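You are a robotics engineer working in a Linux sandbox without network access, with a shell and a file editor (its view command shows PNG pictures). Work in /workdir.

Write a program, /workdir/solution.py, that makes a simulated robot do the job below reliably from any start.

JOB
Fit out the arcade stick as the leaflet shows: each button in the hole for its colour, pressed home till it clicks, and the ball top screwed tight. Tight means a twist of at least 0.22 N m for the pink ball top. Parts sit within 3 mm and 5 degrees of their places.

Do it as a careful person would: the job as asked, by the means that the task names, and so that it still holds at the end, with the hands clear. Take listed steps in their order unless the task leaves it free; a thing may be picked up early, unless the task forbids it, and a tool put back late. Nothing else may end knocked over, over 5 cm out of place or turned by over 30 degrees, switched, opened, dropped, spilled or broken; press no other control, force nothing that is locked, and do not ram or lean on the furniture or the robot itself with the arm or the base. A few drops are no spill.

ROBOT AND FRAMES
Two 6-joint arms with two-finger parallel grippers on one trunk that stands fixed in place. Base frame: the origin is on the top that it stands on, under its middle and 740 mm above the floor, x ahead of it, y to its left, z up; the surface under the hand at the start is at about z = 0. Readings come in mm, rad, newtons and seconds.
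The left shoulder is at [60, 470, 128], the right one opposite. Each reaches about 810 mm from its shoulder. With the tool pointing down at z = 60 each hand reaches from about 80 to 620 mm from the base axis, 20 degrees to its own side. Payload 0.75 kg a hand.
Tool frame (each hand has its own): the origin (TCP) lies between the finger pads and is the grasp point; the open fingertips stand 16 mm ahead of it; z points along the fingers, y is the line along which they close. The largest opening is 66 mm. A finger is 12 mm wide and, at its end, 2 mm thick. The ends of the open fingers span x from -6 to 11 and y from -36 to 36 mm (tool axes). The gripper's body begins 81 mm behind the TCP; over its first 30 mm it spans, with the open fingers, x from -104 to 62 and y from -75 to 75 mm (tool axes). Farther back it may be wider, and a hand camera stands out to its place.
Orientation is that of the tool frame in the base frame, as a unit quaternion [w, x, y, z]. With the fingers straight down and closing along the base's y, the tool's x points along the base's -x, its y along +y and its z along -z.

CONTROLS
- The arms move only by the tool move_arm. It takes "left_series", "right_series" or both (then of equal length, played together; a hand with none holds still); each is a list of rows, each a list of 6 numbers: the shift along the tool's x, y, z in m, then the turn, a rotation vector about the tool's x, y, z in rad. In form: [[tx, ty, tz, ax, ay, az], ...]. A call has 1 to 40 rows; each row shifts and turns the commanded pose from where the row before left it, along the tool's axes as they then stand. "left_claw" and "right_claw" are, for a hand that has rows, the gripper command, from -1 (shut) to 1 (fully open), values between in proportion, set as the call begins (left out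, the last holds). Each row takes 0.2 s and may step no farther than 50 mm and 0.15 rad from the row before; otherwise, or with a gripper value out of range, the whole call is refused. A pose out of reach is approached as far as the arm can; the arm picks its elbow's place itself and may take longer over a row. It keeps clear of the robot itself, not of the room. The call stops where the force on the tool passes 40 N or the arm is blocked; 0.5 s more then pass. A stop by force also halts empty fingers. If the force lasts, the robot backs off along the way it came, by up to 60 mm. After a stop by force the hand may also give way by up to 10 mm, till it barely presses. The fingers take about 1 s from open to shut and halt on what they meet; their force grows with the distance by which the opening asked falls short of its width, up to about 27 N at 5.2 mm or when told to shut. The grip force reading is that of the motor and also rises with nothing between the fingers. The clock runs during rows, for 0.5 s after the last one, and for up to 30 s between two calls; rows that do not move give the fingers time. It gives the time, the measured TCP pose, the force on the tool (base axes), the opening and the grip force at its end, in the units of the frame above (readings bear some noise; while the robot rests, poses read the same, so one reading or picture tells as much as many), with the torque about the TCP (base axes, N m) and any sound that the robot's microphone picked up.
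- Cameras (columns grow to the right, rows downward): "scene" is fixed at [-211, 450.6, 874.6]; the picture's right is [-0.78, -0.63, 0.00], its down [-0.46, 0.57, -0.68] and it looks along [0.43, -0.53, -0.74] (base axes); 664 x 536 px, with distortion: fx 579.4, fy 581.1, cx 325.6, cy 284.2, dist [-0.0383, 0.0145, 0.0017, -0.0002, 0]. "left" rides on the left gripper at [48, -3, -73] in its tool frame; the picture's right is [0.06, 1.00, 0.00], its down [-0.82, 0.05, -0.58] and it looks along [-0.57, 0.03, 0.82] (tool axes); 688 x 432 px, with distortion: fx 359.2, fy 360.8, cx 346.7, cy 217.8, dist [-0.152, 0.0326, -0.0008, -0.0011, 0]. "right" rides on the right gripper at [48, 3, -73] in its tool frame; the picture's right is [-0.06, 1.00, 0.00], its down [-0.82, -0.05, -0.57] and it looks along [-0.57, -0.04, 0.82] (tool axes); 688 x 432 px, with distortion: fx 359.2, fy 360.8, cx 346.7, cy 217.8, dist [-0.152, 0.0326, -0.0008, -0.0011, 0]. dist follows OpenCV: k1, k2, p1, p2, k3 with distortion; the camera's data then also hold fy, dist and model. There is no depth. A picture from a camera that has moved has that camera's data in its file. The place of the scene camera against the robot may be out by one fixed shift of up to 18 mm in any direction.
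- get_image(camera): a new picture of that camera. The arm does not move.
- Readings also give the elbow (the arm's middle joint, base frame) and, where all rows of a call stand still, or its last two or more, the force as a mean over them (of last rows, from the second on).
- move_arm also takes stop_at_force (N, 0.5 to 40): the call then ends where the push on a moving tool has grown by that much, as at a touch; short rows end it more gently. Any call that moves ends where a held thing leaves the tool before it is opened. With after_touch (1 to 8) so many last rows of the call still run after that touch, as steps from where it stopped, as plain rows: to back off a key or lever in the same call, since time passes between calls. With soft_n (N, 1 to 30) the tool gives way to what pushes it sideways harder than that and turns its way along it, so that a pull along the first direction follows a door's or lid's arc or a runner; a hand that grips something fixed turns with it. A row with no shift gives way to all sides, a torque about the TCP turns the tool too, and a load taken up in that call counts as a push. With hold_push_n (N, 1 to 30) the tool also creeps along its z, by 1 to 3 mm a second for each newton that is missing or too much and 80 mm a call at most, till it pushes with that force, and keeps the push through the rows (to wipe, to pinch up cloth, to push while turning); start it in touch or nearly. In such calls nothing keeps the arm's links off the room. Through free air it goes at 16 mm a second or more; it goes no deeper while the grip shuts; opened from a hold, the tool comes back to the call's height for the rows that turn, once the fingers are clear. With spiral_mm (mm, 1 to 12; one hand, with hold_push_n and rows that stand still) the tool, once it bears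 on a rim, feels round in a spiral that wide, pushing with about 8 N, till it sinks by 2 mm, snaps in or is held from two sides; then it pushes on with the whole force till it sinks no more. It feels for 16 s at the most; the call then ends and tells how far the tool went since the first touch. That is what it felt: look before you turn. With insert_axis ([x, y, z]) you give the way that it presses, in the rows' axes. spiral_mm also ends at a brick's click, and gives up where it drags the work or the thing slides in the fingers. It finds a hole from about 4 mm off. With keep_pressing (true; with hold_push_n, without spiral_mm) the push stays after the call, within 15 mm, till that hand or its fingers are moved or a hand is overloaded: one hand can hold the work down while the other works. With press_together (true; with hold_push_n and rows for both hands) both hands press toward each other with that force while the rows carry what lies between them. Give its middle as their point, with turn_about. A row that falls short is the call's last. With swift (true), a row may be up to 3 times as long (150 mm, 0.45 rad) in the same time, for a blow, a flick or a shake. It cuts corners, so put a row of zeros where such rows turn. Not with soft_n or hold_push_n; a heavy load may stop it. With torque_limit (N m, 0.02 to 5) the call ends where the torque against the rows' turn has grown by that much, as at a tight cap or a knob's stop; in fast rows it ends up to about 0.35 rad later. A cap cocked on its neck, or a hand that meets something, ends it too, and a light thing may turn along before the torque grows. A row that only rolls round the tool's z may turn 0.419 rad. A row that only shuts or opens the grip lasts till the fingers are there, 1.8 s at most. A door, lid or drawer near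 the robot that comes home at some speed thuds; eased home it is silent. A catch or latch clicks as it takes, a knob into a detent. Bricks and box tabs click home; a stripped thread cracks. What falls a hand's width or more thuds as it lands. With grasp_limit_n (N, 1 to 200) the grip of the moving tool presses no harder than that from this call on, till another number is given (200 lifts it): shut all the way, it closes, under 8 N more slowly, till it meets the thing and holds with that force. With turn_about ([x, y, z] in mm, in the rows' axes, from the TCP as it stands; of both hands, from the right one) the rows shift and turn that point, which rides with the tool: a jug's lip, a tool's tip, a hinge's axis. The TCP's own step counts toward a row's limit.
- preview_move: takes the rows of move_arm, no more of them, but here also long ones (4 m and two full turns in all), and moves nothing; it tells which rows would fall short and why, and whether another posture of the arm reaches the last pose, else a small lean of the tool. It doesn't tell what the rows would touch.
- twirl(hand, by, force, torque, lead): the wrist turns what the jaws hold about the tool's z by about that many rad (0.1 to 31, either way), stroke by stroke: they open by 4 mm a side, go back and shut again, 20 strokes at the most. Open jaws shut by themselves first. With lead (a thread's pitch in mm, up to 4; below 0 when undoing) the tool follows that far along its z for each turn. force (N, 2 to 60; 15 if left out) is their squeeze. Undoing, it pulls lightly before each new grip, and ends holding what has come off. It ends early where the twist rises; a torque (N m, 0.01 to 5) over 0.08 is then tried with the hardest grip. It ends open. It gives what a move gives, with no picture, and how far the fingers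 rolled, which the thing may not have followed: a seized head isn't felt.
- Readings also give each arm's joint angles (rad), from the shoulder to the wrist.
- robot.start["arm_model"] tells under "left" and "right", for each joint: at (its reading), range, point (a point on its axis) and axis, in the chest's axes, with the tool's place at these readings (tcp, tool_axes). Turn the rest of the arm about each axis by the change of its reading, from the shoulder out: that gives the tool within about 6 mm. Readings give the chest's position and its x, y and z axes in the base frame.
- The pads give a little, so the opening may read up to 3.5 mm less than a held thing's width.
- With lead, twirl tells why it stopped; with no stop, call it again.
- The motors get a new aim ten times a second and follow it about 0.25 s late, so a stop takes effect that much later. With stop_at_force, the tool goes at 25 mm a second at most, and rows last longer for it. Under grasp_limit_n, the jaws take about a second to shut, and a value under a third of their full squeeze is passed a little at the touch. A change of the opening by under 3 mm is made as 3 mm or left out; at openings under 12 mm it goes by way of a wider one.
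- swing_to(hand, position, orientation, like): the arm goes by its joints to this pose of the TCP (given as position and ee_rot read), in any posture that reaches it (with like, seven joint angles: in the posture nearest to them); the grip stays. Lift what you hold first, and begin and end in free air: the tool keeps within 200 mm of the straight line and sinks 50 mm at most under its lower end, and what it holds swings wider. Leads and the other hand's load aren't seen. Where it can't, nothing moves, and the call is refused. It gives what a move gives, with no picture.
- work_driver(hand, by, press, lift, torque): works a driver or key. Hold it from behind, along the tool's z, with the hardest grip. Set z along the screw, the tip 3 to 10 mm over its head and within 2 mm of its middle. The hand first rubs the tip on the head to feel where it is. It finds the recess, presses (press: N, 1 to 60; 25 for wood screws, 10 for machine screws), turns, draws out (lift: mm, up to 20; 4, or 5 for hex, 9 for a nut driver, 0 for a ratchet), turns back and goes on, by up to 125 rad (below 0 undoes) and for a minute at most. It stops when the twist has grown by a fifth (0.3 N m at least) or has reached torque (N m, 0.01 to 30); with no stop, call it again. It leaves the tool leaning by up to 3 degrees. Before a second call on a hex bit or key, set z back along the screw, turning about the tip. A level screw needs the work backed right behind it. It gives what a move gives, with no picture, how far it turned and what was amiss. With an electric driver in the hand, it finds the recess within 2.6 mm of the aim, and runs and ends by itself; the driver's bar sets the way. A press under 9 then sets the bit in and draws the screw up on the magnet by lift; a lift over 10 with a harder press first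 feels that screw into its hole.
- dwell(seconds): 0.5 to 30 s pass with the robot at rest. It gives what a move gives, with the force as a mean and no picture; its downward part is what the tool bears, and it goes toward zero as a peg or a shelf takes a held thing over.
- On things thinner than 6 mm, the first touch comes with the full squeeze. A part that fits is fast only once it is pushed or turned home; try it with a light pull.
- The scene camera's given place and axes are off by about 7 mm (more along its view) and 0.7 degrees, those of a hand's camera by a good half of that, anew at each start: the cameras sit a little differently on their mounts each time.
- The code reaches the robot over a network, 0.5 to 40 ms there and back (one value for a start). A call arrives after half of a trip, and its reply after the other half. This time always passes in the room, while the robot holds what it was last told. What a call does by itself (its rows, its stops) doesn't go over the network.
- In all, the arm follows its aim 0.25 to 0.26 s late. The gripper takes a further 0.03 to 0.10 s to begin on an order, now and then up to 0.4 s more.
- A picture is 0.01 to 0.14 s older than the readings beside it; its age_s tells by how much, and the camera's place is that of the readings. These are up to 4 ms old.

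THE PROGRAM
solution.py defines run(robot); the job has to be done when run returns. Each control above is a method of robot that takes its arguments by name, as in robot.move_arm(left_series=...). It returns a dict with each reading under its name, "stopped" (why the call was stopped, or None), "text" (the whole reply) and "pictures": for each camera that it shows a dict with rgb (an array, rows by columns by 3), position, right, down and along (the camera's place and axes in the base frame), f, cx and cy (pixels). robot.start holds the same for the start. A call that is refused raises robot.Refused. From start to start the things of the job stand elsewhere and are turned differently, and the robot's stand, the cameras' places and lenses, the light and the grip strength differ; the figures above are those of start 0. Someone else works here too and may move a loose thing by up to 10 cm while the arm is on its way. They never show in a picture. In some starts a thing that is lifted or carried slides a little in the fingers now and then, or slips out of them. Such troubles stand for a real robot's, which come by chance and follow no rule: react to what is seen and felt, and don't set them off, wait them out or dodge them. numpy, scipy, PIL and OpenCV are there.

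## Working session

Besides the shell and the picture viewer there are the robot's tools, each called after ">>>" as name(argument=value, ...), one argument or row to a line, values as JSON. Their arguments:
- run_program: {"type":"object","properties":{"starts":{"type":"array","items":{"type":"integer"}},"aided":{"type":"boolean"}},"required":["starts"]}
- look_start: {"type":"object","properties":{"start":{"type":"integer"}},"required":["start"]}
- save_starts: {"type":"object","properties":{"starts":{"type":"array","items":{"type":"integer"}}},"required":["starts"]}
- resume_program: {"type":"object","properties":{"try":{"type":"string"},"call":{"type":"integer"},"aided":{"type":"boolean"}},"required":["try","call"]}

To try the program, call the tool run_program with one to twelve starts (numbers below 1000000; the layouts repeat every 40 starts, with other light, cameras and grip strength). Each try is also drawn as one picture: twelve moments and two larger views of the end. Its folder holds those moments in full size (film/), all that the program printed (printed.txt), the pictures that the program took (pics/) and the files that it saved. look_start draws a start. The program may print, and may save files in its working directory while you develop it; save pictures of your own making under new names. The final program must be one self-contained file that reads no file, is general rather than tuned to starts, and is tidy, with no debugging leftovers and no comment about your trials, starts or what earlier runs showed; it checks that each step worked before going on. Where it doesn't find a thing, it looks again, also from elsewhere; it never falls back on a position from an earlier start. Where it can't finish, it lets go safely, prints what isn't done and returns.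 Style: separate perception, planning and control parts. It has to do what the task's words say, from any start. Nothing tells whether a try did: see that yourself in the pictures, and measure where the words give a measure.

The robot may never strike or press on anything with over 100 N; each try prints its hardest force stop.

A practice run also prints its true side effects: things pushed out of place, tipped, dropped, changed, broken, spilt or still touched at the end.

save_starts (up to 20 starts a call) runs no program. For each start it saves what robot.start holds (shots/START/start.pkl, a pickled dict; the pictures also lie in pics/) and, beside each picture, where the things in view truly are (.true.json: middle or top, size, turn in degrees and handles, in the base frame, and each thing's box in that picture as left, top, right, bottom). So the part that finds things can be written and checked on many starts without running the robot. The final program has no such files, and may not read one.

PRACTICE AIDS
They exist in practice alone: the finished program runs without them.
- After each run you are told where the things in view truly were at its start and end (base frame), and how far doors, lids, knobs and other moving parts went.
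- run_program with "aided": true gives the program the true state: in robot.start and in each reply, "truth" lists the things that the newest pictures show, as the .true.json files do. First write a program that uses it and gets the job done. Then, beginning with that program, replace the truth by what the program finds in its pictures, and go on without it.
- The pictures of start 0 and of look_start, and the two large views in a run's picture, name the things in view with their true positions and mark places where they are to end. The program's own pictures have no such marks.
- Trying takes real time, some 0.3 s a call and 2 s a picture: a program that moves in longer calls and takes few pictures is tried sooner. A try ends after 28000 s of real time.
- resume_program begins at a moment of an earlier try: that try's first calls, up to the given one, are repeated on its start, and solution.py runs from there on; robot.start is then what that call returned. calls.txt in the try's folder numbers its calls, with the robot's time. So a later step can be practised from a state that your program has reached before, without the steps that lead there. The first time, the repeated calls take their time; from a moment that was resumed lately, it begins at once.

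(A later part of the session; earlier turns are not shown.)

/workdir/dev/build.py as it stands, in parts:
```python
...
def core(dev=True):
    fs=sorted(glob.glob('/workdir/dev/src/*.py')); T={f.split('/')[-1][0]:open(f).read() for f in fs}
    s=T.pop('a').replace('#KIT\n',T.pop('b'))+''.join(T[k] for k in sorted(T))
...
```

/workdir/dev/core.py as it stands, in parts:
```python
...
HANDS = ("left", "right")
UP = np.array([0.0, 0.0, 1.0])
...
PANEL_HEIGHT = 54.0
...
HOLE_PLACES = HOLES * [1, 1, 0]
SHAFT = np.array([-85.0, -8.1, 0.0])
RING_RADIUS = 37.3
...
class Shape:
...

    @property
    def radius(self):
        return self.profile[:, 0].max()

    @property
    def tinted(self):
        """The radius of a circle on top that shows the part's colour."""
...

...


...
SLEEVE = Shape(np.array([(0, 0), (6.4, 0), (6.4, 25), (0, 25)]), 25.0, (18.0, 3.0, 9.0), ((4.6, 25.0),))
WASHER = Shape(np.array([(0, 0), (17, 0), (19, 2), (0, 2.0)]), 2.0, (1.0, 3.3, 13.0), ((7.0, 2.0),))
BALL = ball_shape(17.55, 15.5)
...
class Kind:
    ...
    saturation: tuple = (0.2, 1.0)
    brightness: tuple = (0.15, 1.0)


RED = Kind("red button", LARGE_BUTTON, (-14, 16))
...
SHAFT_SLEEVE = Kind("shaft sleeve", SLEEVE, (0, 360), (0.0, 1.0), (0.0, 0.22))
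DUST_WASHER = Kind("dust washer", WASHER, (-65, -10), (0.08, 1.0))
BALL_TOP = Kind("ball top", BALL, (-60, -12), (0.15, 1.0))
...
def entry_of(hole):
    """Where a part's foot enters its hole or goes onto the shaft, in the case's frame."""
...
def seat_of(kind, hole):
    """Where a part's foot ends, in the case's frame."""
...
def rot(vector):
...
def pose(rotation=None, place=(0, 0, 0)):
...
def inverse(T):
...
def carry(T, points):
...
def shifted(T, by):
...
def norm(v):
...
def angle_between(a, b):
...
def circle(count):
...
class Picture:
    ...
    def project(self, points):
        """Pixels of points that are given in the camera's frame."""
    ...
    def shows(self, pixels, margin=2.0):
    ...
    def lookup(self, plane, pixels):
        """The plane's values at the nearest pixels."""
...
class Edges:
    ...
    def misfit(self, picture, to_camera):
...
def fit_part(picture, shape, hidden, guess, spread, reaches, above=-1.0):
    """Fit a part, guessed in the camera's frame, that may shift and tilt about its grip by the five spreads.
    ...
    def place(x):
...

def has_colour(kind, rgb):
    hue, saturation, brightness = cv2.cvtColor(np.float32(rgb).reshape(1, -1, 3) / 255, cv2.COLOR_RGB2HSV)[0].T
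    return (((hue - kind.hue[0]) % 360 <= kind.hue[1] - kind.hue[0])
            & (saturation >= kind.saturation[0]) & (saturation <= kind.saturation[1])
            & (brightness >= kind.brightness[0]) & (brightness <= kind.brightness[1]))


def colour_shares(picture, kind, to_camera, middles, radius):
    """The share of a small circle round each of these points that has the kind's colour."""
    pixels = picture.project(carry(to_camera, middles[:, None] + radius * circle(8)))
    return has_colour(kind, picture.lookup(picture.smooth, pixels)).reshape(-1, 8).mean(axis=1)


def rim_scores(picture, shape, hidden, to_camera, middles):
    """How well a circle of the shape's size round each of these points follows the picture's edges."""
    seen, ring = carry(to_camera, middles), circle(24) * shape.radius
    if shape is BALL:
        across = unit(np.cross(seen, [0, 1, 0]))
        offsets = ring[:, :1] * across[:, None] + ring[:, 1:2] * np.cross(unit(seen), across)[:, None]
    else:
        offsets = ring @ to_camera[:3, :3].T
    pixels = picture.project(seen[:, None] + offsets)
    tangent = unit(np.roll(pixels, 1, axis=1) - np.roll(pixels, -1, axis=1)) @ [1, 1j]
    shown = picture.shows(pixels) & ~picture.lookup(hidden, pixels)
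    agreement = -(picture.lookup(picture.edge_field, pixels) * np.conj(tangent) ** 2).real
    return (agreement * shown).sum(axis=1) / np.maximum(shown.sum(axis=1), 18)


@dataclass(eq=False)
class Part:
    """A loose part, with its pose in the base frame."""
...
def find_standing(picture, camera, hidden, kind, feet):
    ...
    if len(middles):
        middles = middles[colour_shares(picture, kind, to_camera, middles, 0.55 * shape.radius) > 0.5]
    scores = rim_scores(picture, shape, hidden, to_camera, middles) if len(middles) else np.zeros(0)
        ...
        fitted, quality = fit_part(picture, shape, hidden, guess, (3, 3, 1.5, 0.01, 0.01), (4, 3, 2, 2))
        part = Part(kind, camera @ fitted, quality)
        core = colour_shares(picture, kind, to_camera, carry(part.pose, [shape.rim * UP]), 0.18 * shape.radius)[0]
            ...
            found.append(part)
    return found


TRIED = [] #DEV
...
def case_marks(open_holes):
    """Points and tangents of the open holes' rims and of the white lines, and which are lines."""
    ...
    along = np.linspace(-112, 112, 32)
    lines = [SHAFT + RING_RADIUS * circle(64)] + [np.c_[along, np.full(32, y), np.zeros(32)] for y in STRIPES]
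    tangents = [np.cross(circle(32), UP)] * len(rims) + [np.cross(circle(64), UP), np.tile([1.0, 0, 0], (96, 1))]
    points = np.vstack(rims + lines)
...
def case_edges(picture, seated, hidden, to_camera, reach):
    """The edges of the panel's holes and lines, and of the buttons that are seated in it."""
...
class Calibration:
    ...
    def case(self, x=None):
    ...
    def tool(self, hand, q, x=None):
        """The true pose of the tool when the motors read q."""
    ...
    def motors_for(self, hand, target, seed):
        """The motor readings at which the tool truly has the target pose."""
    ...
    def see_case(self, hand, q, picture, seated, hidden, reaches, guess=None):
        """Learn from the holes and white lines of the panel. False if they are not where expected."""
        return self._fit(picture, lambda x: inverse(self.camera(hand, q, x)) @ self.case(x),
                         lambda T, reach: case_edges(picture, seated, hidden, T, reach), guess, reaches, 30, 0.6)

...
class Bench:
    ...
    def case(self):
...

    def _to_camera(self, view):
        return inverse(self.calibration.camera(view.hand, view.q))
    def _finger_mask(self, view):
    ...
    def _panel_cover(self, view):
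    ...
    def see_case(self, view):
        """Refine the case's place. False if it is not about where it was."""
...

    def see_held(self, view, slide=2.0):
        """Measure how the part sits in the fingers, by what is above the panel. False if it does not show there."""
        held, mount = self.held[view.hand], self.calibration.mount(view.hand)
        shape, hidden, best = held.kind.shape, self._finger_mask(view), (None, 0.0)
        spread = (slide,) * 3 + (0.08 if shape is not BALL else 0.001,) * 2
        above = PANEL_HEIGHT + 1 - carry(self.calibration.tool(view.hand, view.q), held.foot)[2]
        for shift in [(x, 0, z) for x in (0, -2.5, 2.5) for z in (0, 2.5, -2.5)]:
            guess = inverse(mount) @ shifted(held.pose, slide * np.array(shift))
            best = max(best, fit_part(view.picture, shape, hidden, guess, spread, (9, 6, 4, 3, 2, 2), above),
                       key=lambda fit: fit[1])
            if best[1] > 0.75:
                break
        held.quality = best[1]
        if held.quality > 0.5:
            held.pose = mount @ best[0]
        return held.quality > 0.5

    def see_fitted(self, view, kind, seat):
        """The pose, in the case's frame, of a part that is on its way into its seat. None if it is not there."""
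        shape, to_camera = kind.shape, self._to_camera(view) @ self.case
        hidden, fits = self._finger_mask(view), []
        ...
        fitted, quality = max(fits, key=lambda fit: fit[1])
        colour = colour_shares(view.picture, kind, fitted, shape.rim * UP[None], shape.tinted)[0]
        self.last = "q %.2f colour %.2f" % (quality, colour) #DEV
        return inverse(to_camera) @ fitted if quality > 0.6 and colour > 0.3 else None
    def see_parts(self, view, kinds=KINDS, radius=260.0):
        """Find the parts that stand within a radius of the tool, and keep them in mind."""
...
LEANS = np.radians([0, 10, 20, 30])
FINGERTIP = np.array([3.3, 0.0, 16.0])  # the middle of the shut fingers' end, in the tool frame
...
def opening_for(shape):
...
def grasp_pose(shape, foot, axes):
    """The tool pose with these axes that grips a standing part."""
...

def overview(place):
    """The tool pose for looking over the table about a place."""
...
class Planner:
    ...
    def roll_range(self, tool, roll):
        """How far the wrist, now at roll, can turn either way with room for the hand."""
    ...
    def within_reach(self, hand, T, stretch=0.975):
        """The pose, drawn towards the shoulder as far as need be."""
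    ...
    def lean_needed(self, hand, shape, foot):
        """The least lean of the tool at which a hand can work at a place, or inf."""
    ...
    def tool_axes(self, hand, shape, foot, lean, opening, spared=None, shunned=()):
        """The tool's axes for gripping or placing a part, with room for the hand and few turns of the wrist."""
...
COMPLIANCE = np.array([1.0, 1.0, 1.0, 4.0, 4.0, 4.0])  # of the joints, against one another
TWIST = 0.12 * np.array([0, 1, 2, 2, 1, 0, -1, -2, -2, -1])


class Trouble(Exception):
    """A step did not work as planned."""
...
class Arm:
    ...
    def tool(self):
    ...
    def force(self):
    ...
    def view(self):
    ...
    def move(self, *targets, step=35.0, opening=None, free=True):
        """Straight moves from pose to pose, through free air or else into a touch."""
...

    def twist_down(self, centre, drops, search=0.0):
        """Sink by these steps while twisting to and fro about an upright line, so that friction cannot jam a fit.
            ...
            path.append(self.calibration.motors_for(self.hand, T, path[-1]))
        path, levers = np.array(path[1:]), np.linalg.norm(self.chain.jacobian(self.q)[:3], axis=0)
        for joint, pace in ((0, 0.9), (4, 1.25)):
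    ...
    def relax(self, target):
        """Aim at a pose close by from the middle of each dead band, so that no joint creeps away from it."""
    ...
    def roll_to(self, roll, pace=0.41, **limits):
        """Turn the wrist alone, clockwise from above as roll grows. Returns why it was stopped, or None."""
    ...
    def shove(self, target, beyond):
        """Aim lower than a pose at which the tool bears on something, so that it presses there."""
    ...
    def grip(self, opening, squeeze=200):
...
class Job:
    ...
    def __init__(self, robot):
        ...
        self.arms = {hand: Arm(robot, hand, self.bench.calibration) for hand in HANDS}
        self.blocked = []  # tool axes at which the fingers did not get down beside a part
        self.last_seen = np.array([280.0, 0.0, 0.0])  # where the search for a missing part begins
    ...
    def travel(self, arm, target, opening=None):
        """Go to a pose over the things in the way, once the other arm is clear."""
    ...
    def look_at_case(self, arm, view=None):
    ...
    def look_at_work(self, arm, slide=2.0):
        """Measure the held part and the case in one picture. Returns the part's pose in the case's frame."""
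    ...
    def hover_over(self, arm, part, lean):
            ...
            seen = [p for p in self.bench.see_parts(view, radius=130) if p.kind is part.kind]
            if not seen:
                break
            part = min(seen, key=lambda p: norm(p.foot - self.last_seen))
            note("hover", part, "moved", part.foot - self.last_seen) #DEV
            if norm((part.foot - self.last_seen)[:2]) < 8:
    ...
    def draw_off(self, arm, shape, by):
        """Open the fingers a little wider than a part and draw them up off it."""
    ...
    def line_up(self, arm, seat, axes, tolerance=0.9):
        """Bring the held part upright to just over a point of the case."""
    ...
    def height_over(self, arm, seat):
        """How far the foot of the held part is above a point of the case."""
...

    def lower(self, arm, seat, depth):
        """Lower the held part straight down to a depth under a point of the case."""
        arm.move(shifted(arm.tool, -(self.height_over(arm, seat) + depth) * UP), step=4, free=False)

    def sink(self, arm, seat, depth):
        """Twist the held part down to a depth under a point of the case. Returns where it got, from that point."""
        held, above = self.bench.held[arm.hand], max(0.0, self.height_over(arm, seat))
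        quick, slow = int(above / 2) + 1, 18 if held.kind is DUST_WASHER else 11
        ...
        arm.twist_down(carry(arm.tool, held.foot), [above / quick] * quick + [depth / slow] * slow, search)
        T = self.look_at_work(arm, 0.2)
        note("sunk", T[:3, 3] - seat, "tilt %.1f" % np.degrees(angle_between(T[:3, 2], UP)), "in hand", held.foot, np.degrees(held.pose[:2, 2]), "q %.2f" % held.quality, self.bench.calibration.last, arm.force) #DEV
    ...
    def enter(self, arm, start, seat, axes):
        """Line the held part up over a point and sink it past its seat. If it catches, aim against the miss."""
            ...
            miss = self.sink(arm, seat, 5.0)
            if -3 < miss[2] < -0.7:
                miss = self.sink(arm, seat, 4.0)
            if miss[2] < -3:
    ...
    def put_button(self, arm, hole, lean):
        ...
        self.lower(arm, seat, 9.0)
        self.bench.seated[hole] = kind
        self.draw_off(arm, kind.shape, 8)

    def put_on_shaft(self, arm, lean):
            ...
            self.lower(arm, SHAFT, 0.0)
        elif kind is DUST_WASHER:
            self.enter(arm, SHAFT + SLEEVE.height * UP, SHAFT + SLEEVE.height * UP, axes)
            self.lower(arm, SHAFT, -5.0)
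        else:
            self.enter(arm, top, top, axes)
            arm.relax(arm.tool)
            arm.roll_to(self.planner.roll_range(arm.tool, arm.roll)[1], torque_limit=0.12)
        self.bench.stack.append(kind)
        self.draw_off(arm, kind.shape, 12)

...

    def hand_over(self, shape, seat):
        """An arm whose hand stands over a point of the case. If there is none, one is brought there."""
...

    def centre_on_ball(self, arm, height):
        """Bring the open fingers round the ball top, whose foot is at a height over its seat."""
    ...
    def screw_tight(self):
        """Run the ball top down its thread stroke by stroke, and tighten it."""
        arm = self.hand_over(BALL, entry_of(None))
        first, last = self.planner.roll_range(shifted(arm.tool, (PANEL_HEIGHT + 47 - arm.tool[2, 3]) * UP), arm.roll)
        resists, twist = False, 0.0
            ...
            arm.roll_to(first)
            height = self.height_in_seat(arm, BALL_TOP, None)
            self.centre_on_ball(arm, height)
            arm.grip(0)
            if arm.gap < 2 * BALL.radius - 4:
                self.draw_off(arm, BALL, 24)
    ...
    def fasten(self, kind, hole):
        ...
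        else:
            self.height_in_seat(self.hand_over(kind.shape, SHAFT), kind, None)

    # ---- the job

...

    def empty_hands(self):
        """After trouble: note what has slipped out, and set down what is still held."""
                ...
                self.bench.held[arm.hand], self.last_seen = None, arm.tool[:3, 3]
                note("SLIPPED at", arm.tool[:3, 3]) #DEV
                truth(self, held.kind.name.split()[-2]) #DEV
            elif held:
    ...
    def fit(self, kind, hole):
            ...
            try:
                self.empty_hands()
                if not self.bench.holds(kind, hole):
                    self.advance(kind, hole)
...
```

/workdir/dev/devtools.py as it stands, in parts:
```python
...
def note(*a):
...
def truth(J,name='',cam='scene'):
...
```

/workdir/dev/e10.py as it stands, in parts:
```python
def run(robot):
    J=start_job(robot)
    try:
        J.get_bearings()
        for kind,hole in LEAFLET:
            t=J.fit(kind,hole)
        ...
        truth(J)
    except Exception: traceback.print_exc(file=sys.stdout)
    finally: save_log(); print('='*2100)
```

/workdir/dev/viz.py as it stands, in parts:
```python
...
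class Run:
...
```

```bash
cd /workdir && awk '/ROUTE ball/{p=1} p' runs/021_start11/printed.txt | cut -c1-200 | head -24; echo; awk '/ROUTE ball top None right/{p=1} p' runs/021_start12/printed.txt | cut -c1-200 | head -24
```

```text
[306 540s] ROUTE ball top None left 0.0 None
[308 547s] hover ball top [326.9 333.8   2.4] q1.00 moved [0.07 0.26 0.25]
[309 549s] down [-0.82 -0.8   0.51]
[310 551s] gripped 33.1
[312 556s] carried in hand [-0.1  -0.07 21.14] [ 0.11 -0.22] q 0.89 gap 33.1
[315 562s]   missed by [ 1.38  0.93 -1.27]
[317 564s] line up [0.61 0.03 3.14] tilt 0.4 in hand [-0.08 -0.07 21.15] [ 0.11 -0.22] q 0.98 (186, 193)
[319 566s] line up [-0.31 -0.43  1.78] tilt 0.2 in hand [-0.1  -0.09 21.14] [ 0.11 -0.22] q 0.91 (179, 182)
[321 571s] sunk [-0.08  1.04 -2.41] tilt 0.5 in hand [-1.91  0.19 20.16] [ 0.11 -0.22] q 0.65 (153, 158) [-0.2  1.1 -2.4]
[323 575s] sunk [-1.25  5.18 -2.78] tilt 0.9 in hand [-2.25 -0.17 19.83] [ 0.11 -0.22] q 0.68 (149, 152) [ 1.8 -2.7  3.1]
[325 579s]    << stopped in row 4 (left hand): the held thing left the tool; the commanded pose is now the measured one
Trying again: the left arm was stopped: stopped in row 4 (left hand): the held thing left the tool; the commanded pose is now the measured one
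[325 579s] SLIPPED at [191.36 -60.4  129.27]
   truth pink ball top [195.0, -74.0, 101.0] in case [-77.9 -22.   47. ] [85.0, 118.0] tilt 0 yaw 170.0
[329 587s] survey right [170. -70. 210.] []
[331 590s] survey right [300. -70. 210.] []
[334 598s] survey left [170.  70. 210.] [small white button [ 211.2 -105.    55.2] q0.73]
[336 600s] survey left [300.  70. 210.] []
[338 604s] survey right [ 170. -260.  210.] [ball top [202.1 -46.   56.4] q0.76]
[338 604s] ROUTE ball top None right 0.0 None
[343 616s] case [273.39 -57.05   0.11] (0.5219112634658813, True, np.float64(13.336843720758612)) (463, 501)
Trying again: the case is not where it was
[343 616s] ROUTE ball top None right 0.0 None
Trying again: the ball top is not where it was

[335 600s] ROUTE ball top None right 0.0 None
[338 611s] hover ball top [232.1  -3.6  54. ] q1.00 moved [0.22 0.25 0.02]
[339 613s] down [-0.82  0.21 -1.51]
[340 615s] again [ 1.1  -0.36  0.63]
[341 616s] gripped 32.8
[343 620s] carried in hand [-1.85 -0.2  21.02] [ 0.23 -0.03] q 1.00 gap 32.8
[346 625s]   missed by [ 1.2   0.21 -0.07]
[348 627s] line up [ 1.54 -0.42  0.59] tilt 0.1 in hand [-1.77 -0.14 20.93] [ 0.23 -0.03] q 0.98 (223, 232)
[350 630s] line up [0.2  0.73 0.16] tilt 0.0 in hand [-1.78 -0.1  20.93] [ 0.23 -0.03] q 1.00 (219, 228)
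[352 634s] sunk [ 1.27  3.37 -0.98] tilt 0.8 in hand [-1.85 -0.13 20.87] [ 0.23 -0.03] q 1.00 (218, 220) [ 0.5  4.3 14.2]
[354 638s] sunk [ 2.16  5.61 -0.9 ] tilt 1.5 in hand [-1.86 -0.15 20.84] [ 0.23 -0.03] q 0.96 (212, 215) [ 0.3  3.4 13.9]
[357 641s] line up [ 1.04  0.08 -0.34] tilt 0.1 in hand [-1.8  -0.1  20.75] [ 0.23 -0.03] q 1.00 (216, 224)
[359 644s] line up [ 0.79 -0.94 -0.1 ] tilt 0.1 in hand [-1.81 -0.11 20.75] [ 0.22 -0.03] q 0.96 (210, 223)
[361 646s] line up [ 1.22 -0.44 -0.37] tilt 0.2 in hand [-1.85 -0.12 20.79] [ 0.22 -0.03] q 0.98 (217, 227)
[363 649s] line up [0.67 0.4  0.07] tilt 0.1 in hand [-1.86 -0.12 20.81] [ 0.22 -0.03] q 1.00 (217, 225)
[365 653s] sunk [ 0.06 -0.24 -4.22] tilt 0.4 in hand [-3.49 -0.01 20.18] [ 0.22 -0.03] q 0.94 (192, 200) [-0.5  0.2 12.9]
[371 663s] fitted ball top q 0.97 colour 1.00 (array([-0.03,  0.14,  5.62]), np.float64(0.0))
[374 668s] centred [0.49 0.87 0.17]
[376 673s] stroke to 2.55 33.3 0.03
[378 675s] centred [-0.52  0.95 -1.04]
[380 678s] fitted ball top q 1.00 colour 1.00 (array([-0.03,  0.28,  4.71]), np.float64(0.0))
[381 679s] centred [0.05 0.56 0.52]
[383 683s] stroke to 2.55 33.1 0.04
[385 685s] centred [-0.16  0.38 -0.02]
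```

```bash
cd /workdir && awk '/ROUTE dust/{p=1} p' runs/021_start13/printed.txt | cut -c1-200 | head -24; cat > /tmp/t_c.py <<'E'
import sys; sys.path.insert(0,'/workdir/dev')
from viz import *
def case_overlay(R,n,s=0.93):
    b,v=R.at(n)
    if b.held[v.hand]: b.see_held(v)
    ok=b.see_case(v); T=b._to_camera(v)@b.case; hid=b._panel_cover(v)
    e=case_edges(v.picture,b.seated,hid,T,2); im=v.picture.rgb[...,::-1].copy()
    pts=case_marks([k for k in range(11) if k not in b.seated])[0]; px=v.picture.project(carry(T,pts))
    im[hid]=im[hid]*0.6+np.array([0,0,60])
    for q in px[v.picture.shows(px)]: cv2.circle(im,tuple(q.round().astype(int).tolist()),1,(0,255,255),-1)
    for q,m in zip(e.pixels,e.misfit(v.picture,T)): cv2.circle(im,tuple(q.round().astype(int).tolist()),1,(0,255,0) if abs(m)<1 else (0,0,255),-1)
    print(n,ok,b.calibration.last); return cv2.resize(im,None,fx=s,fy=s,interpolation=cv2.INTER_AREA)
if __name__=='__main__':
    R=Run(sys.argv[1]); ns=eval(sys.argv[2]); sheet([case_overlay(R,n) for n in ns],2,'/workdir/dev/a.png',[str(n) for n in ns])
E
cp /tmp/t_c.py dev/vcase.py; python3 dev/vcase.py 021_start13 "[313,326]"
```

```text
[307 532s] ROUTE dust washer None left 20.0 None
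[309 539s] hover dust washer [350.1 235.1  16. ] q0.98 moved [-0.47  0.85 -0.97]
[310 541s] down [ 0.42 -0.03  0.2 ]
[311 542s] gripped 36.8
[315 550s] case [254.16 -53.05   2.8 ] (0.2885275185108185, True, np.float64(2.1799864374773117)) (255, 272)
[319 558s] case [254.92 -53.17   2.8 ] (0.28415048122406006, True, np.float64(0.7248142616515905)) (243, 258)
[321 563s] carried in hand [ 2.04  0.02 12.87] [-20.39   1.09] q 0.98 gap 36.8
[324 569s]   missed by [ 6.3  -0.94  6.76]
[328 575s] case [254.96 -53.46   2.8 ] (0.29052379727363586, True, np.float64(0.17152527254050398)) (246, 260)
Trying again: the case is not where it was
[330 580s] carried in hand [ 1.86  0.02 13.26] [-20.67   1.  ] q 1.00 gap 36.8
[332 584s] set down [0.24 0.07 6.62]
[334 586s] ROUTE dust washer None right 0.0 None
[337 597s] hover dust washer [351.7 -16.2  53.2] q1.00 moved [-0.11  2.26 -0.78]
[339 601s] down [ 0.99 -1.52 -3.15]
[340 602s] gripped 35.9
[342 606s] carried in hand [ 8.78 -0.42 16.65] [-0.04 -0.17] q 0.99 gap 34.6
[346 612s] line up [-0.28 -0.63  0.97] tilt 0.5 in hand [ 8.83 -0.38 16.39] [-0.48 -0.47] q 0.99 (151, 157)
[348 617s] sunk [ 0.05  0.55 -7.33] tilt 3.9 in hand [ 8.95 -0.36 16.43] [-3.88 -0.62] q 0.88 (148, 152) [0.9 1.3 2.3]
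[352 622s] fitted dust washer q 0.82 colour 0.75 (array([ 0.39,  0.94, -0.85]), np.float64(0.0))
[352 622s] ROUTE ball top None left 0.0 [336.91  -2.27  54.  ]
[354 626s] hover ball top [349.4 310.7   5.5] q1.00 moved [ 1.39 -0.1   0.42]
[355 628s] down [-0.33 -0.02 -0.02]
[356 630s] gripped 33.0
313 False (28, 28)
326 False (28, 31)
```

View /workdir/dev/a.png

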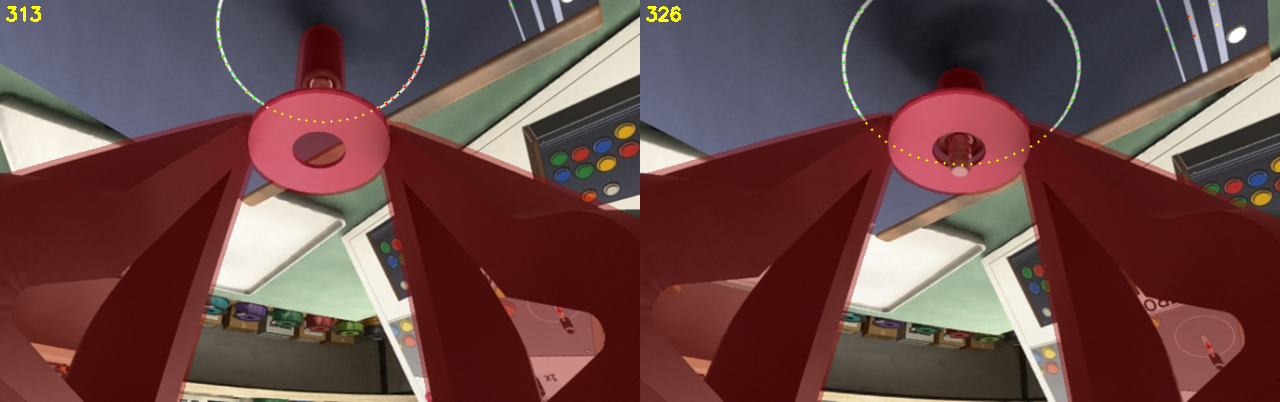

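```bash
cd /workdir && cat > dev/ed.py <<'E'
def sub(path, old, new):
    path='/workdir/dev/src/'+path; s=open(path).read(); assert s.count(old)==1,(path,old,s.count(old)); open(path,'w').write(s.replace(old,new))
def between(path, a, b, new):
    path='/workdir/dev/src/'+path; s=open(path).read(); assert s.count(a)==1,(a,s.count(a)); i=s.index(a); j=s.index(b,i) if b else len(s); open(path,'w').write(s[:i]+new+s[j:])
B,C,D,E_,F,G,H,I='b_kit.py c_vision.py d_parts.py e_case.py f_bench.py g_plan.py h_arm.py i_job.py'.split()
E
cd dev && python3 - <<'E'
from ed import *
# 1 glare
sub(B,'''    brightness: tuple = (0.15, 1.0)
''','''    brightness: tuple = (0.15, 1.0)
    glares: bool = False  # it has a flat top that a lamp can turn white
''')
sub(B,'(-65, -10), (0.08, 1.0))','(-70, -10), (0.05, 1.0), glares=True)')
sub(B,'''    @property
    def tinted(self):
        """The radius of a circle on top that shows the part's colour."""
        return self.radius * (0.87 if self is SLEEVE else 0.55)

''','')
between(D,"def has_colour","def rim_scores",'''def has_colour(kind, rgb):
    hue, saturation, brightness = cv2.cvtColor(np.float32(rgb).reshape(1, -1, 3) / 255, cv2.COLOR_RGB2HSV)[0].T
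    glare = kind.glares & (saturation < 0.12) & (brightness > 0.88)
    return glare | (((hue - kind.hue[0]) % 360 <= kind.hue[1] - kind.hue[0])
                    & (saturation >= kind.saturation[0]) & (saturation <= kind.saturation[1])
                    & (brightness >= kind.brightness[0]) & (brightness <= kind.brightness[1]))


def colours_round(picture, to_camera, middles, radius):
    """The colours at eight points of a level circle round each of these points."""
    return picture.lookup(picture.smooth, picture.project(carry(to_camera, middles[:, None] + radius * circle(8))))


def colour_shares(picture, kind, to_camera, middles):
    """The share of a circle round each of these points, on top of a part there, that has the kind's colour."""
    colours = colours_round(picture, to_camera, middles, 0.58 * kind.shape.radius)
    return has_colour(kind, colours).reshape(-1, 8).mean(axis=1)


def core_is_right(picture, kind, to_camera):
    """Whether the middle of the part's top differs from the rest, for a washer, or else has the part's colour."""
    core, ring = (colours_round(picture, to_camera, kind.shape.rim * UP[None], share * kind.shape.radius)[0]
                  for share in (0.18, 0.58))
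    if kind.shape is WASHER:
        return np.median(np.linalg.norm(core - ring, axis=1)) > 35
    return has_colour(kind, core).mean() >= 0.5


''')
sub(D,"colour_shares(picture, kind, to_camera, middles, 0.55 * shape.radius) > 0.5]","colour_shares(picture, kind, to_camera, middles) > 0.5]")
between(D,"        part = Part(kind, camera @ fitted, quality)","    return found",'''        TRIED.append((kind.name, (camera @ fitted)[:3, 3], score, quality, core_is_right(picture, kind, fitted))) #DEV
        if quality > 0.72 and core_is_right(picture, kind, fitted):
            found.append(Part(kind, camera @ fitted, quality))
''')
sub(F,'''        colour = colour_shares(view.picture, kind, fitted, shape.rim * UP[None], shape.tinted)[0]
''','''        colour = 1.0 if shape is SLEEVE else colour_shares(view.picture, kind, fitted, shape.rim * UP[None])[0]
''')
# 3 see_held widens
between(F,"    def see_held(","    def see_fitted",'''    def see_held(self, view, slide=2.0):
        """Measure how the part sits in the fingers, by what is above the panel. False if it does not show there."""
        held, mount = self.held[view.hand], self.calibration.mount(view.hand)
        shape, hidden, best = held.kind.shape, self._finger_mask(view), (None, 0.0)
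        above = PANEL_HEIGHT + 1 - carry(self.calibration.tool(view.hand, view.q), held.foot)[2]
        guesses = [(slide, (0, 0, 0))] + [(2.0, (x, 0, z)) for x in (0, -5, 5) for z in (0, 5, -5)]
        for spread, shift in guesses:
            spreads = (spread,) * 3 + (0.08 if shape is not BALL else 0.001,) * 2
            guess = inverse(mount) @ shifted(held.pose, shift)
            fit = fit_part(view.picture, shape, hidden, guess, spreads, (9, 6, 4, 3, 2, 2), above)
            if fit[1] > best[1] + 0.05:
                best = fit
            if best[1] > 0.78:
                break
        held.quality = best[1]
        if held.quality > 0.5:
            held.pose = mount @ best[0]
        return held.quality > 0.5

''')
sub(F,'''    def _to_camera(self, view):''','''    def put(self, kind, hole):
        if hole is None:
            self.stack.append(kind)
        else:
            self.seated[hole] = kind

    def take_back(self, kind, hole):
        if hole is None:
            self.stack.remove(kind)
        else:
            del self.seated[hole]

    def _to_camera(self, view):''')
# 7 ring
sub(E_,"[SHAFT + RING_RADIUS * circle(64)]","[SHAFT + RING_RADIUS * circle(96)]")
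sub(E_,"[np.cross(circle(64), UP), np.tile","[np.cross(circle(96), UP), np.tile")
sub(E_,"guess, reaches, 30, 0.6)","guess, reaches, 26, 0.6)")
# 2
sub(I,'''            if not seen:
                break
''','''            if not seen:
                self.blocked.append(axes)
                break
''')
sub(I,"self.blocked = []  # tool axes at which the fingers did not get down beside a part","self.blocked = []  # tool axes at which the part that is wanted could not be seen or gripped")
# 5
between(I,"    def lower(self","    def sink",'''    def lower(self, arm, seat, depth):
        """Lower the held part to a depth under a point of the case, with its gripped end right over that point."""
        held = self.bench.held[arm.hand]
        aside = carry(self.bench.case, seat) - carry(arm.tool @ held.pose, held.kind.shape.grip[0] * UP)
        arm.move(shifted(arm.tool, [*aside[:2], -self.height_over(arm, seat) - depth]), step=4, free=False)

''')
# 4
sub(I,"            if -3 < miss[2] < -0.7:\n","            if -3 < miss[2] < -1.2 and norm(miss[:2]) < 1.2:\n")
sub(I,'''        self.bench.seated[hole] = kind
        self.draw_off(arm, kind.shape, 8)
''','''        self.bench.put(kind, hole)
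        self.draw_off(arm, kind.shape, 8)
''')
sub(I,"        self.bench.stack.append(kind)\n","        self.bench.put(kind, None)\n")
sub(I,'''        elif kind is DUST_WASHER:
''','''        elif kind is DUST_WASHER:
            self.line_up(arm, top, axes, 2.0)
''')
between(I,"    def hand_over(self","    def centre_on_ball",'''    def hand_over(self, shape, seat, shunned):
        """An arm whose open hand stands over a point of the case. If there is none, one is brought there."""
        foot = carry(self.bench.case, seat)
        for arm in self.arms.values():
            if not shunned and arm.gap > 2 * shape.radius and norm((carry(arm.tool, FINGERTIP) - foot)[:2]) < 25:
                return arm
        lean, hand = min((self.planner.lean_needed(hand, shape, foot), hand) for hand in HANDS)
        axes = self.planner.tool_axes(hand, shape, foot, min(lean, LEANS[-1]), opening_for(shape), None, shunned)
        if axes is None:
            raise Trouble("the place is out of reach")
        over = shifted(grasp_pose(shape, foot, axes), 45 * UP)
        self.travel(self.arms[hand], self.planner.within_reach(hand, over), opening_for(shape))
        return self.arms[hand]

    def height_in_seat(self, arm, kind, hole):
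        """How far above its seat a part is that a hand stands over. None if it does not show there."""
        seat = seat_of(kind, hole)
        T = self.bench.see_fitted(self.look_at_case(arm), kind, seat)
        note("fitted", kind.name, self.bench.last, None if T is None else (T[:3, 3] - seat, round(np.degrees(angle_between(T[:3, 2], UP)), 1))) #DEV
        return None if T is None else T[2, 3] - seat[2]

    def inspect(self, kind, hole):
        """Look at a part that was put in its place. Returns the arm over it and its height above its seat."""
        shunned = []
        for _ in range(3):
            arm = self.hand_over(kind.shape, seat_of(kind, hole), shunned)
            height = self.height_in_seat(arm, kind, hole)
            if height is not None:
                return arm, height
            shunned.append(arm.tool[:3, :3])
        truth(self, kind.name.split()[-2]) #DEV
        self.bench.take_back(kind, hole)
        self.last_seen = arm.tool[:3, 3]
        raise Trouble("the %s is not in its place" % kind.name)

    def press(self, kind, hole):
        """Press a button that sits in its hole with the shut fingertips till it clicks."""
        arm, height = self.inspect(kind, hole)
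        top = carry(self.bench.case, seat_of(kind, hole) + kind.shape.height * UP)
        axes = arm.tool[:3, :3]
        home, clicks = pose(axes, top - axes @ FINGERTIP), arm.clicks
        arm.grip(0)
        arm.move(shifted(home, (height + 4) * UP), step=5, free=False)
        note("over button", arm.tool[:3, 3] - home[:3, 3]) #DEV
        for beyond in (12, 12, 17, 22) if height > 4 else (12, 17, 22):
            arm.shove(shifted(home, np.clip(arm.tool[2, 3] - home[2, 3] - 6, 0, 20) * UP), beyond)
            note("press", beyond, arm.tool[:3, 3] - home[:3, 3], arm.force, arm.clicks - clicks) #DEV
            if arm.clicks > clicks or arm.force[2] > 30:
                break
        arm.move(shifted(home, (height + 16) * UP), step=10)
        if arm.clicks == clicks:
            arm.grip(opening_for(kind.shape))
            if self.inspect(kind, hole)[1] > 1:
                raise Trouble("the %s does not click" % kind.name)

''')
sub(I,'''        arm = self.hand_over(BALL, entry_of(None))
''','''        arm, height = self.inspect(BALL_TOP, None)
''')
sub(I,'''            height = self.height_in_seat(arm, BALL_TOP, None)
            self.centre_on_ball(arm, height)
            arm.grip(0)
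''','''            height = self.height_in_seat(arm, BALL_TOP, None) or height
            self.centre_on_ball(arm, height)
            arm.grip(0)
''')
sub(I,'''        else:
            self.height_in_seat(self.hand_over(kind.shape, SHAFT), kind, None)
''','''        elif self.inspect(kind, None)[1] > 3:
            raise Trouble("the %s has not gone down" % kind.name)
''')
sub(I,'''    def empty_hands(self):''','''    def empty_hands(self, hole):''')
sub(I,'''                note("SLIPPED at", arm.tool[:3, 3]) #DEV
''','''                if norm((carry(arm.tool, held.foot) - carry(self.bench.case, entry_of(hole)))[:2]) < 20:
                    self.bench.put(held.kind, hole)
                note("SLIPPED at", arm.tool[:3, 3]) #DEV
''')
sub(I,"                self.empty_hands()\n","                self.empty_hands(hole)\n")
sub(I,"        self.enter(arm, top, top, axes)\n            arm.relax(arm.tool)\n            arm.roll_to(self.planner.roll_range(arm.tool, arm.roll)[1], torque_limit=0.12)\n        self.bench.put(kind, None)\n","        self.enter(arm, top, top, axes)\n        self.bench.put(kind, None)\n") if False else None
E
cd .. && python3 dev/build.py dev/e10.py && cat > /tmp/t_b.py <<'E'
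import sys; sys.path.insert(0,'/workdir/dev')
from viz import *
import core
for run,ns in (('021_start9',(302,317)),('021_start14',(342,346,348,22)),('021_start12',(307,10,8))):
    R=Run(run)
    for n in ns:
        if n not in R.views: continue
        b,v=R.at(n); core.TRIED.clear(); t=time.time(); print(run,n,b.see_parts(v,[DUST_WASHER],130),round(time.time()-t,2),[(t[1].round(),round(float(t[2]),2),round(t[3],2),bool(t[4])) for t in core.TRIED])
R=Run('021_start11'); b,v=R.at(321); b.see_held(v,0.2); h=b.held['left']; print(h, carry(inverse(b.case)@b.calibration.tool('left',v.q),h.foot)-entry_of(None))
E
sed -i '1s/.*/import sys,time; sys.path.insert(0,"\/workdir\/dev")/' /tmp/t_b.py; python3 /tmp/t_b.py; python3 dev/vcase.py 021_start13 "[313,326]"; python3 dev/viz.py 021_start11 "[319,321,323]" 3 "(200,490,0,290,1.4)"
```

```text
021_start9 302 [dust washer [312.6 192.3  17. ] q1.00] 0.16 [(array([313., 192.,  17.]), 0.97, 1.0, True)]
021_start9 317 [dust washer [318.4 -41.4  53.6] q1.00] 0.17 [(array([318., -41.,  54.]), 0.93, 1.0, True)]
021_start14 342 [dust washer [332.8 212.   13.9] q1.00] 0.18 [(array([333., 212.,  14.]), 0.96, 1.0, True), (array([336., 291.,  16.]), 0.37, 0.59, True)]
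021_start14 346 [dust washer [332.8 211.8  13.9] q1.00] 0.17 [(array([333., 212.,  14.]), 0.97, 1.0, True)]
021_start14 348 [dust washer [332.7 214.6  15.1] q1.00] 0.11 [(array([333., 215.,  15.]), 0.98, 1.0, True), (array([333., 290.,   8.]), 0.94, 0.65, True)]
021_start14 22 [] 0.15 [(array([334., 286.,  16.]), 0.54, 0.55, True), (array([240., 208.,  15.]), 0.35, 0.25, True)]
021_start12 307 [dust washer [335.1 240.1  16.3] q1.00] 0.12 [(array([335., 240.,  16.]), 0.97, 1.0, True)]
021_start12 10 [] 0.09 [(array([ 189., -483.,   16.]), 0.37, 0.2, False)]
021_start12 8 [] 0.05 []
ball top [-2.9  0.3 21.1] q0.98 [ 0.32 -1.14 -3.34]
313 True (41, 41)
326 True (41, 44)
```

View /workdir/dev/a.png

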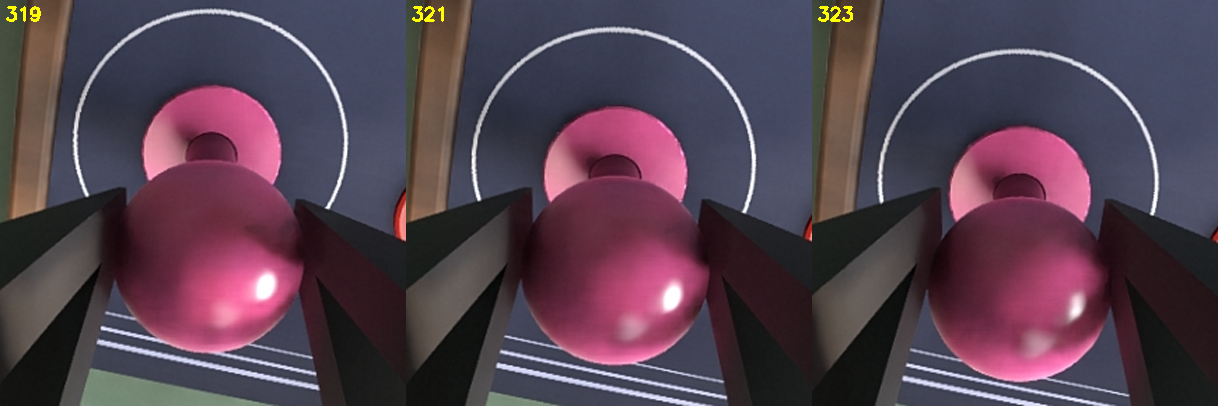

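```bash
cd /workdir/dev && python3 - <<'E'
from ed import *
sub(B,"[-85.0, -8.1, 0.0]","[-85.0, -8.0, 0.0]")
sub(H,"TWIST = 0.12 * np.array([0, 1, 2, 2, 1, 0, -1, -2, -2, -1])\n","")
between(H,"    def twist_down(","        path, levers =",'''    def twist_down(self, centre, drops, twists, search):
        """Sink by these steps while twisting about an upright line, so that friction cannot jam a fit.

        Each step comes with a radius in which the waist and the wrist feel about.
        """
        start, path = self.tool, [self.q]
        for drop, twist in zip(np.cumsum([*drops, 0, 0]), twists):
            T = pose(rot(twist * UP), centre - drop * UP) @ shifted(start, -centre)
            path.append(self.calibration.motors_for(self.hand, T, path[-1]))
''')
between(I,"        held, above = self.bench.held[arm.hand], max(0.0","        T = self.look_at_work(arm, 0.2)",'''        held = self.bench.held[arm.hand]
        arm.twist_down(carry(arm.tool, held.foot), *sinking(held.kind, max(0.0, self.height_over(arm, seat)), depth))
''')
sub(G,'''def overview(place):''','''def sinking(kind, above, depth):
    """The steps down, twists and radii of search that work a part from above its seat to a depth in it."""
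    quick, slow = int(above / 2) + 1, 18 if kind is DUST_WASHER else 11
    steps = np.arange(quick + slow + 2)
    if kind is BALL_TOP:
        twists = -0.08 * steps
    else:
        twists = 0.12 * np.resize([0, 1, 2, 2, 1, 0, -1, -2, -2, -1], len(steps)) * np.minimum(1, steps[::-1] / 2)
    search = 1.5 * np.clip((steps[:-2] - quick) / 8, 0, 1) * (kind is DUST_WASHER)
    return [above / quick] * quick + [depth / slow] * slow, twists, search


def overview(place):''')
sub(I,'''            arm.relax(arm.tool)
            arm.roll_to(self.planner.roll_range(arm.tool, arm.roll)[1], torque_limit=0.12)
''','')
E
cd .. && python3 dev/build.py dev/e10.py && sed -i "s/print('='\*2100)/print(' '*2100+'.')/" dev/e10.py && python3 dev/build.py dev/e10.py
```

```text
(no output)
```

>>> run_program(
  starts=[10,11,15,16,17,18,19,20],
  aided=true,
)

```text
start 10: the program ran to its end; ended at 817 s after 464 calls; force stops 0; side effects: none; picture: runs/022_start10/film.png
truly, at the start (base frame, mm): arcade stick case middle [258.0, -161.0, 44.0], turned 152.0 degrees; shaft sleeve middle [350.0, 74.0, 17.0], turned -85.0 degrees; dust washer middle [344.0, 148.0, 17.0], turned -85.0 degrees; red arcade button middle [287.0, -454.0, 18.0], turned 91.0 degrees; yellow arcade button middle [225.0, -380.0, 18.0], turned -90.0 degrees; green arcade button middle [375.0, -455.0, 18.0], turned -90.0 degrees; blue arcade button middle [225.0, -530.0, 18.0], turned -90.0 degrees; yellow arcade button middle [300.0, -530.0, 18.0], turned -90.0 degrees; blue arcade button middle [375.0, -380.0, 18.0], turned -90.0 degrees; red arcade button middle [225.0, -455.0, 18.0], turned -90.0 degrees; green arcade button middle [300.0, -380.0, 18.0], turned -90.0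 degrees; small white button middle [244.0, 140.0, 18.0], turned -85.0 degrees; small orange button middle [250.0, 66.0, 18.0], turned -85.0 degrees; small white button middle [238.0, 215.0, 18.0], turned -85.0 degrees; white button tray middle [315.0, -460.0, 6.0], turned -90.0 degrees; purple t-shirt middle [592.0, 338.0, 44.0], its own corners (two of the hem, then the upper outer ends) [[498.0, 330.0, 3.0], [602.0, 356.0, 2.0], [511.0, 209.0, 12.0], [523.0, 397.0, 1.0]], the middle of its top edge [702.0, 306.0, 5.0], 12% lying open
truly, at the end (base frame, mm): arcade stick case middle [258.0, -162.0, 44.0], turned 152.0 degrees; shaft sleeve middle [336.0, -195.0, 66.0], turned -110.0 degrees; dust washer middle [337.0, -195.0, 55.0], turned -110.0 degrees; red arcade button middle [218.0, -105.0, 48.0], turned 154.0 degrees; yellow arcade button middle [289.0, -129.0, 48.0], turned -68.0 degrees; green arcade button middle [199.0, -141.0, 48.0], turned -22.0 degrees; blue arcade button middle [170.0, -117.0, 48.0], turned 6.0 degrees; yellow arcade button middle [231.0, -158.0, 48.0], turned -16.0 degrees; blue arcade button middle [250.0, -123.0, 48.0], turned -39.0 degrees; red arcade button middle [270.0, -164.0, 48.0], turned -38.0 degrees; green arcade button middle [189.0, -82.0, 48.0], turned -29.0 degrees; small white button middle [204.0, -208.0, 48.0], turned -98.0 degrees; small orange button middle [172.0, -191.0, 48.0], turned -80.0 degrees; small white button middle [139.0, -173.0, 48.0], turned -107.0 degrees; pink ball top middle [336.0, -195.0, 95.0], turned -164.0 degrees; white button tray middle [315.0, -460.0, 6.0], turned -90.0 degrees
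91.0, 48.0] in case [61.66 60.18 -6.  ] [34.0, 62.0] tilt 0 yaw -80.0
   truth small white button [139.0, -173.0, 48.0] in case [99.25 59.78 -6.  ] [34.0, 62.0] tilt 0 yaw -107.0
   truth pink ball top [336.0, -195.0, 95.0] in case [-85.03 -13.27  41.  ] [79.0, 112.0] tilt 0 yaw -164.0
   truth white button tray [315.0, -460.0, 6.0] in case [-190.88  230.57  -48.  ] [0.0, 12.0] tilt 0 yaw -90.0
                                                                                                                                                                                                                                                                                                                                                                                                                                                                                                                                                                                                                                                                                                                                                                                                                                                                                                                                                                                                                                                                                                                                                                                                                                                                                                                                                                                                                                                                                                                                                                                                                                                                                                                                                                                                                                                                                                                                                                                                                                                                                  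                                                                                                  .

start 11: the program ran to its end; ended at 716 s after 414 calls; force stops 0; side effects: none; picture: runs/022_start11/film.png
truly, at the start (base frame, mm): arcade stick case middle [278.0, -47.0, 44.0], turned 2.0 degrees; shaft sleeve middle [311.0, 184.0, 17.0], turned -97.0 degrees; red arcade button middle [294.0, -372.0, 18.0], turned -87.0 degrees; yellow arcade button middle [216.0, -301.0, 18.0], turned -87.0 degrees; green arcade button middle [369.0, -368.0, 18.0], turned -87.0 degrees; blue arcade button middle [223.0, -450.0, 18.0], turned -87.0 degrees; yellow arcade button middle [298.0, -447.0, 18.0], turned -87.0 degrees; blue arcade button middle [366.0, -294.0, 18.0], turned -87.0 degrees; red arcade button middle [220.0, -376.0, 18.0], turned -87.0 degrees; green arcade button middle [291.0, -297.0, 18.0], turned -87.0 degrees; small white button middle [221.0, 271.0, 18.0], turned -97.0 degrees; small orange button middle [212.0, 197.0, 18.0], turned -97.0 degrees; small white button middle [231.0, 346.0, 18.0], turned -97.0 degrees; pink ball top middle [330.0, 333.0, 20.0], turned -97.0 degrees; purple t-shirt middle [592.0, 438.0, 44.0], its own corners (two of the hem, then the upper outer ends) [[498.0, 430.0, 3.0], [602.0, 456.0, 2.0], [511.0, 309.0, 12.0], [523.0, 497.0, 1.0]], the middle of its top edge [702.0, 406.0, 5.0], 12% lying open; teal lever tray middle [281.0, 263.0, 11.0], turned -97.0 degrees
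truly, at the end (base frame, mm): arcade stick case middle [276.0, -43.0, 44.0], turned 0.0 degrees; shaft sleeve middle [191.0, -52.0, 66.0], turned -138.0 degrees; dust washer middle [190.0, -51.0, 55.0], turned -145.0 degrees; red arcade button middle [264.0, -47.0, 48.0], turned -50.0 degrees; yellow arcade button middle [301.0, -34.0, 48.0], turned -64.0 degrees; green arcade button middle [375.0, -80.0, 48.0], turned -54.0 degrees; blue arcade button middle [375.0, -40.0, 48.0], turned -43.0 degrees; yellow arcade button middle [264.0, -87.0, 48.0], turned -34.0 degrees; blue arcade button middle [301.0, -74.0, 48.0], turned -63.0 degrees; red arcade button middle [338.0, -73.0, 48.0], turned -70.0 degrees; green arcade button middle [338.0, -33.0, 48.0], turned -67.0 degrees; small white button middle [300.0, 23.0, 48.0], turned -112.0 degrees; small orange button middle [337.0, 24.0, 48.0], turned -94.0 degrees; small white button middle [374.0, 24.0, 48.0], turned -113.0 degrees; pink ball top middle [191.0, -52.0, 95.0], turned -177.0 degrees; white button tray middle [310.0, -376.0, 6.0], turned -87.0 degrees
24.0, 48.0] in case [66.29 68.94 -6.  ] [34.0, 62.0] tilt 0 yaw -94.0
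   truth small white button [374.0, 24.0, 48.0] in case [103.29  68.69  -6.  ] [34.0, 62.0] tilt 0 yaw -113.0
   truth pink ball top [191.0, -52.0, 95.0] in case [-80.21  -6.09  41.  ] [79.0, 112.0] tilt 0 yaw -177.0
   truth white button tray [310.0, -376.0, 6.0] in case [  36.62 -330.87  -48.  ] [0.0, 12.0] tilt 0 yaw -87.0
                                                                                                                                                                                                                                                                                                                                                                                                                                                                                                                                                                                                                                                                                                                                                                                                                                                                                                                                                                                                                                                                                                                                                                                                                                                                                                                                                                                                                                                                                                                                                                                                                                                                                                                                                                                                                                                                                                                                                                                                                                                                                                                                                        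                            .

start 15: the program ran to its end; ended at 758 s after 431 calls; force stops 0; side effects: none; picture: runs/022_start15/film.png
truly, at the start (base frame, mm): arcade stick case middle [279.0, -71.0, 44.0], turned -90.0 degrees; shaft sleeve middle [339.0, 181.0, 17.0], turned -90.0 degrees; dust washer middle [339.0, 256.0, 17.0], turned -90.0 degrees; red arcade button middle [278.0, -379.0, 18.0], turned 103.0 degrees; yellow arcade button middle [225.0, -280.0, 18.0], turned -90.0 degrees; green arcade button middle [375.0, -355.0, 18.0], turned -90.0 degrees; blue arcade button middle [225.0, -430.0, 18.0], turned -90.0 degrees; yellow arcade button middle [300.0, -430.0, 18.0], turned -90.0 degrees; blue arcade button middle [375.0, -280.0, 18.0], turned -90.0 degrees; red arcade button middle [225.0, -355.0, 18.0], turned -90.0 degrees; green arcade button middle [300.0, -280.0, 18.0], turned -90.0 degrees; small white button middle [239.0, 256.0, 18.0], turned -90.0 degrees; small orange button middle [239.0, 181.0, 18.0], turned -90.0 degrees; small white button middle [239.0, 331.0, 18.0], turned -90.0 degrees; pink ball top middle [339.0, 331.0, 20.0], turned -90.0 degrees; purple t-shirt middle [592.0, 438.0, 44.0], its own corners (two of the hem, then the upper outer ends) [[498.0, 430.0, 3.0], [602.0, 456.0, 2.0], [511.0, 309.0, 12.0], [523.0, 497.0, 1.0]], the middle of its top edge [702.0, 406.0, 5.0], 12% lying open
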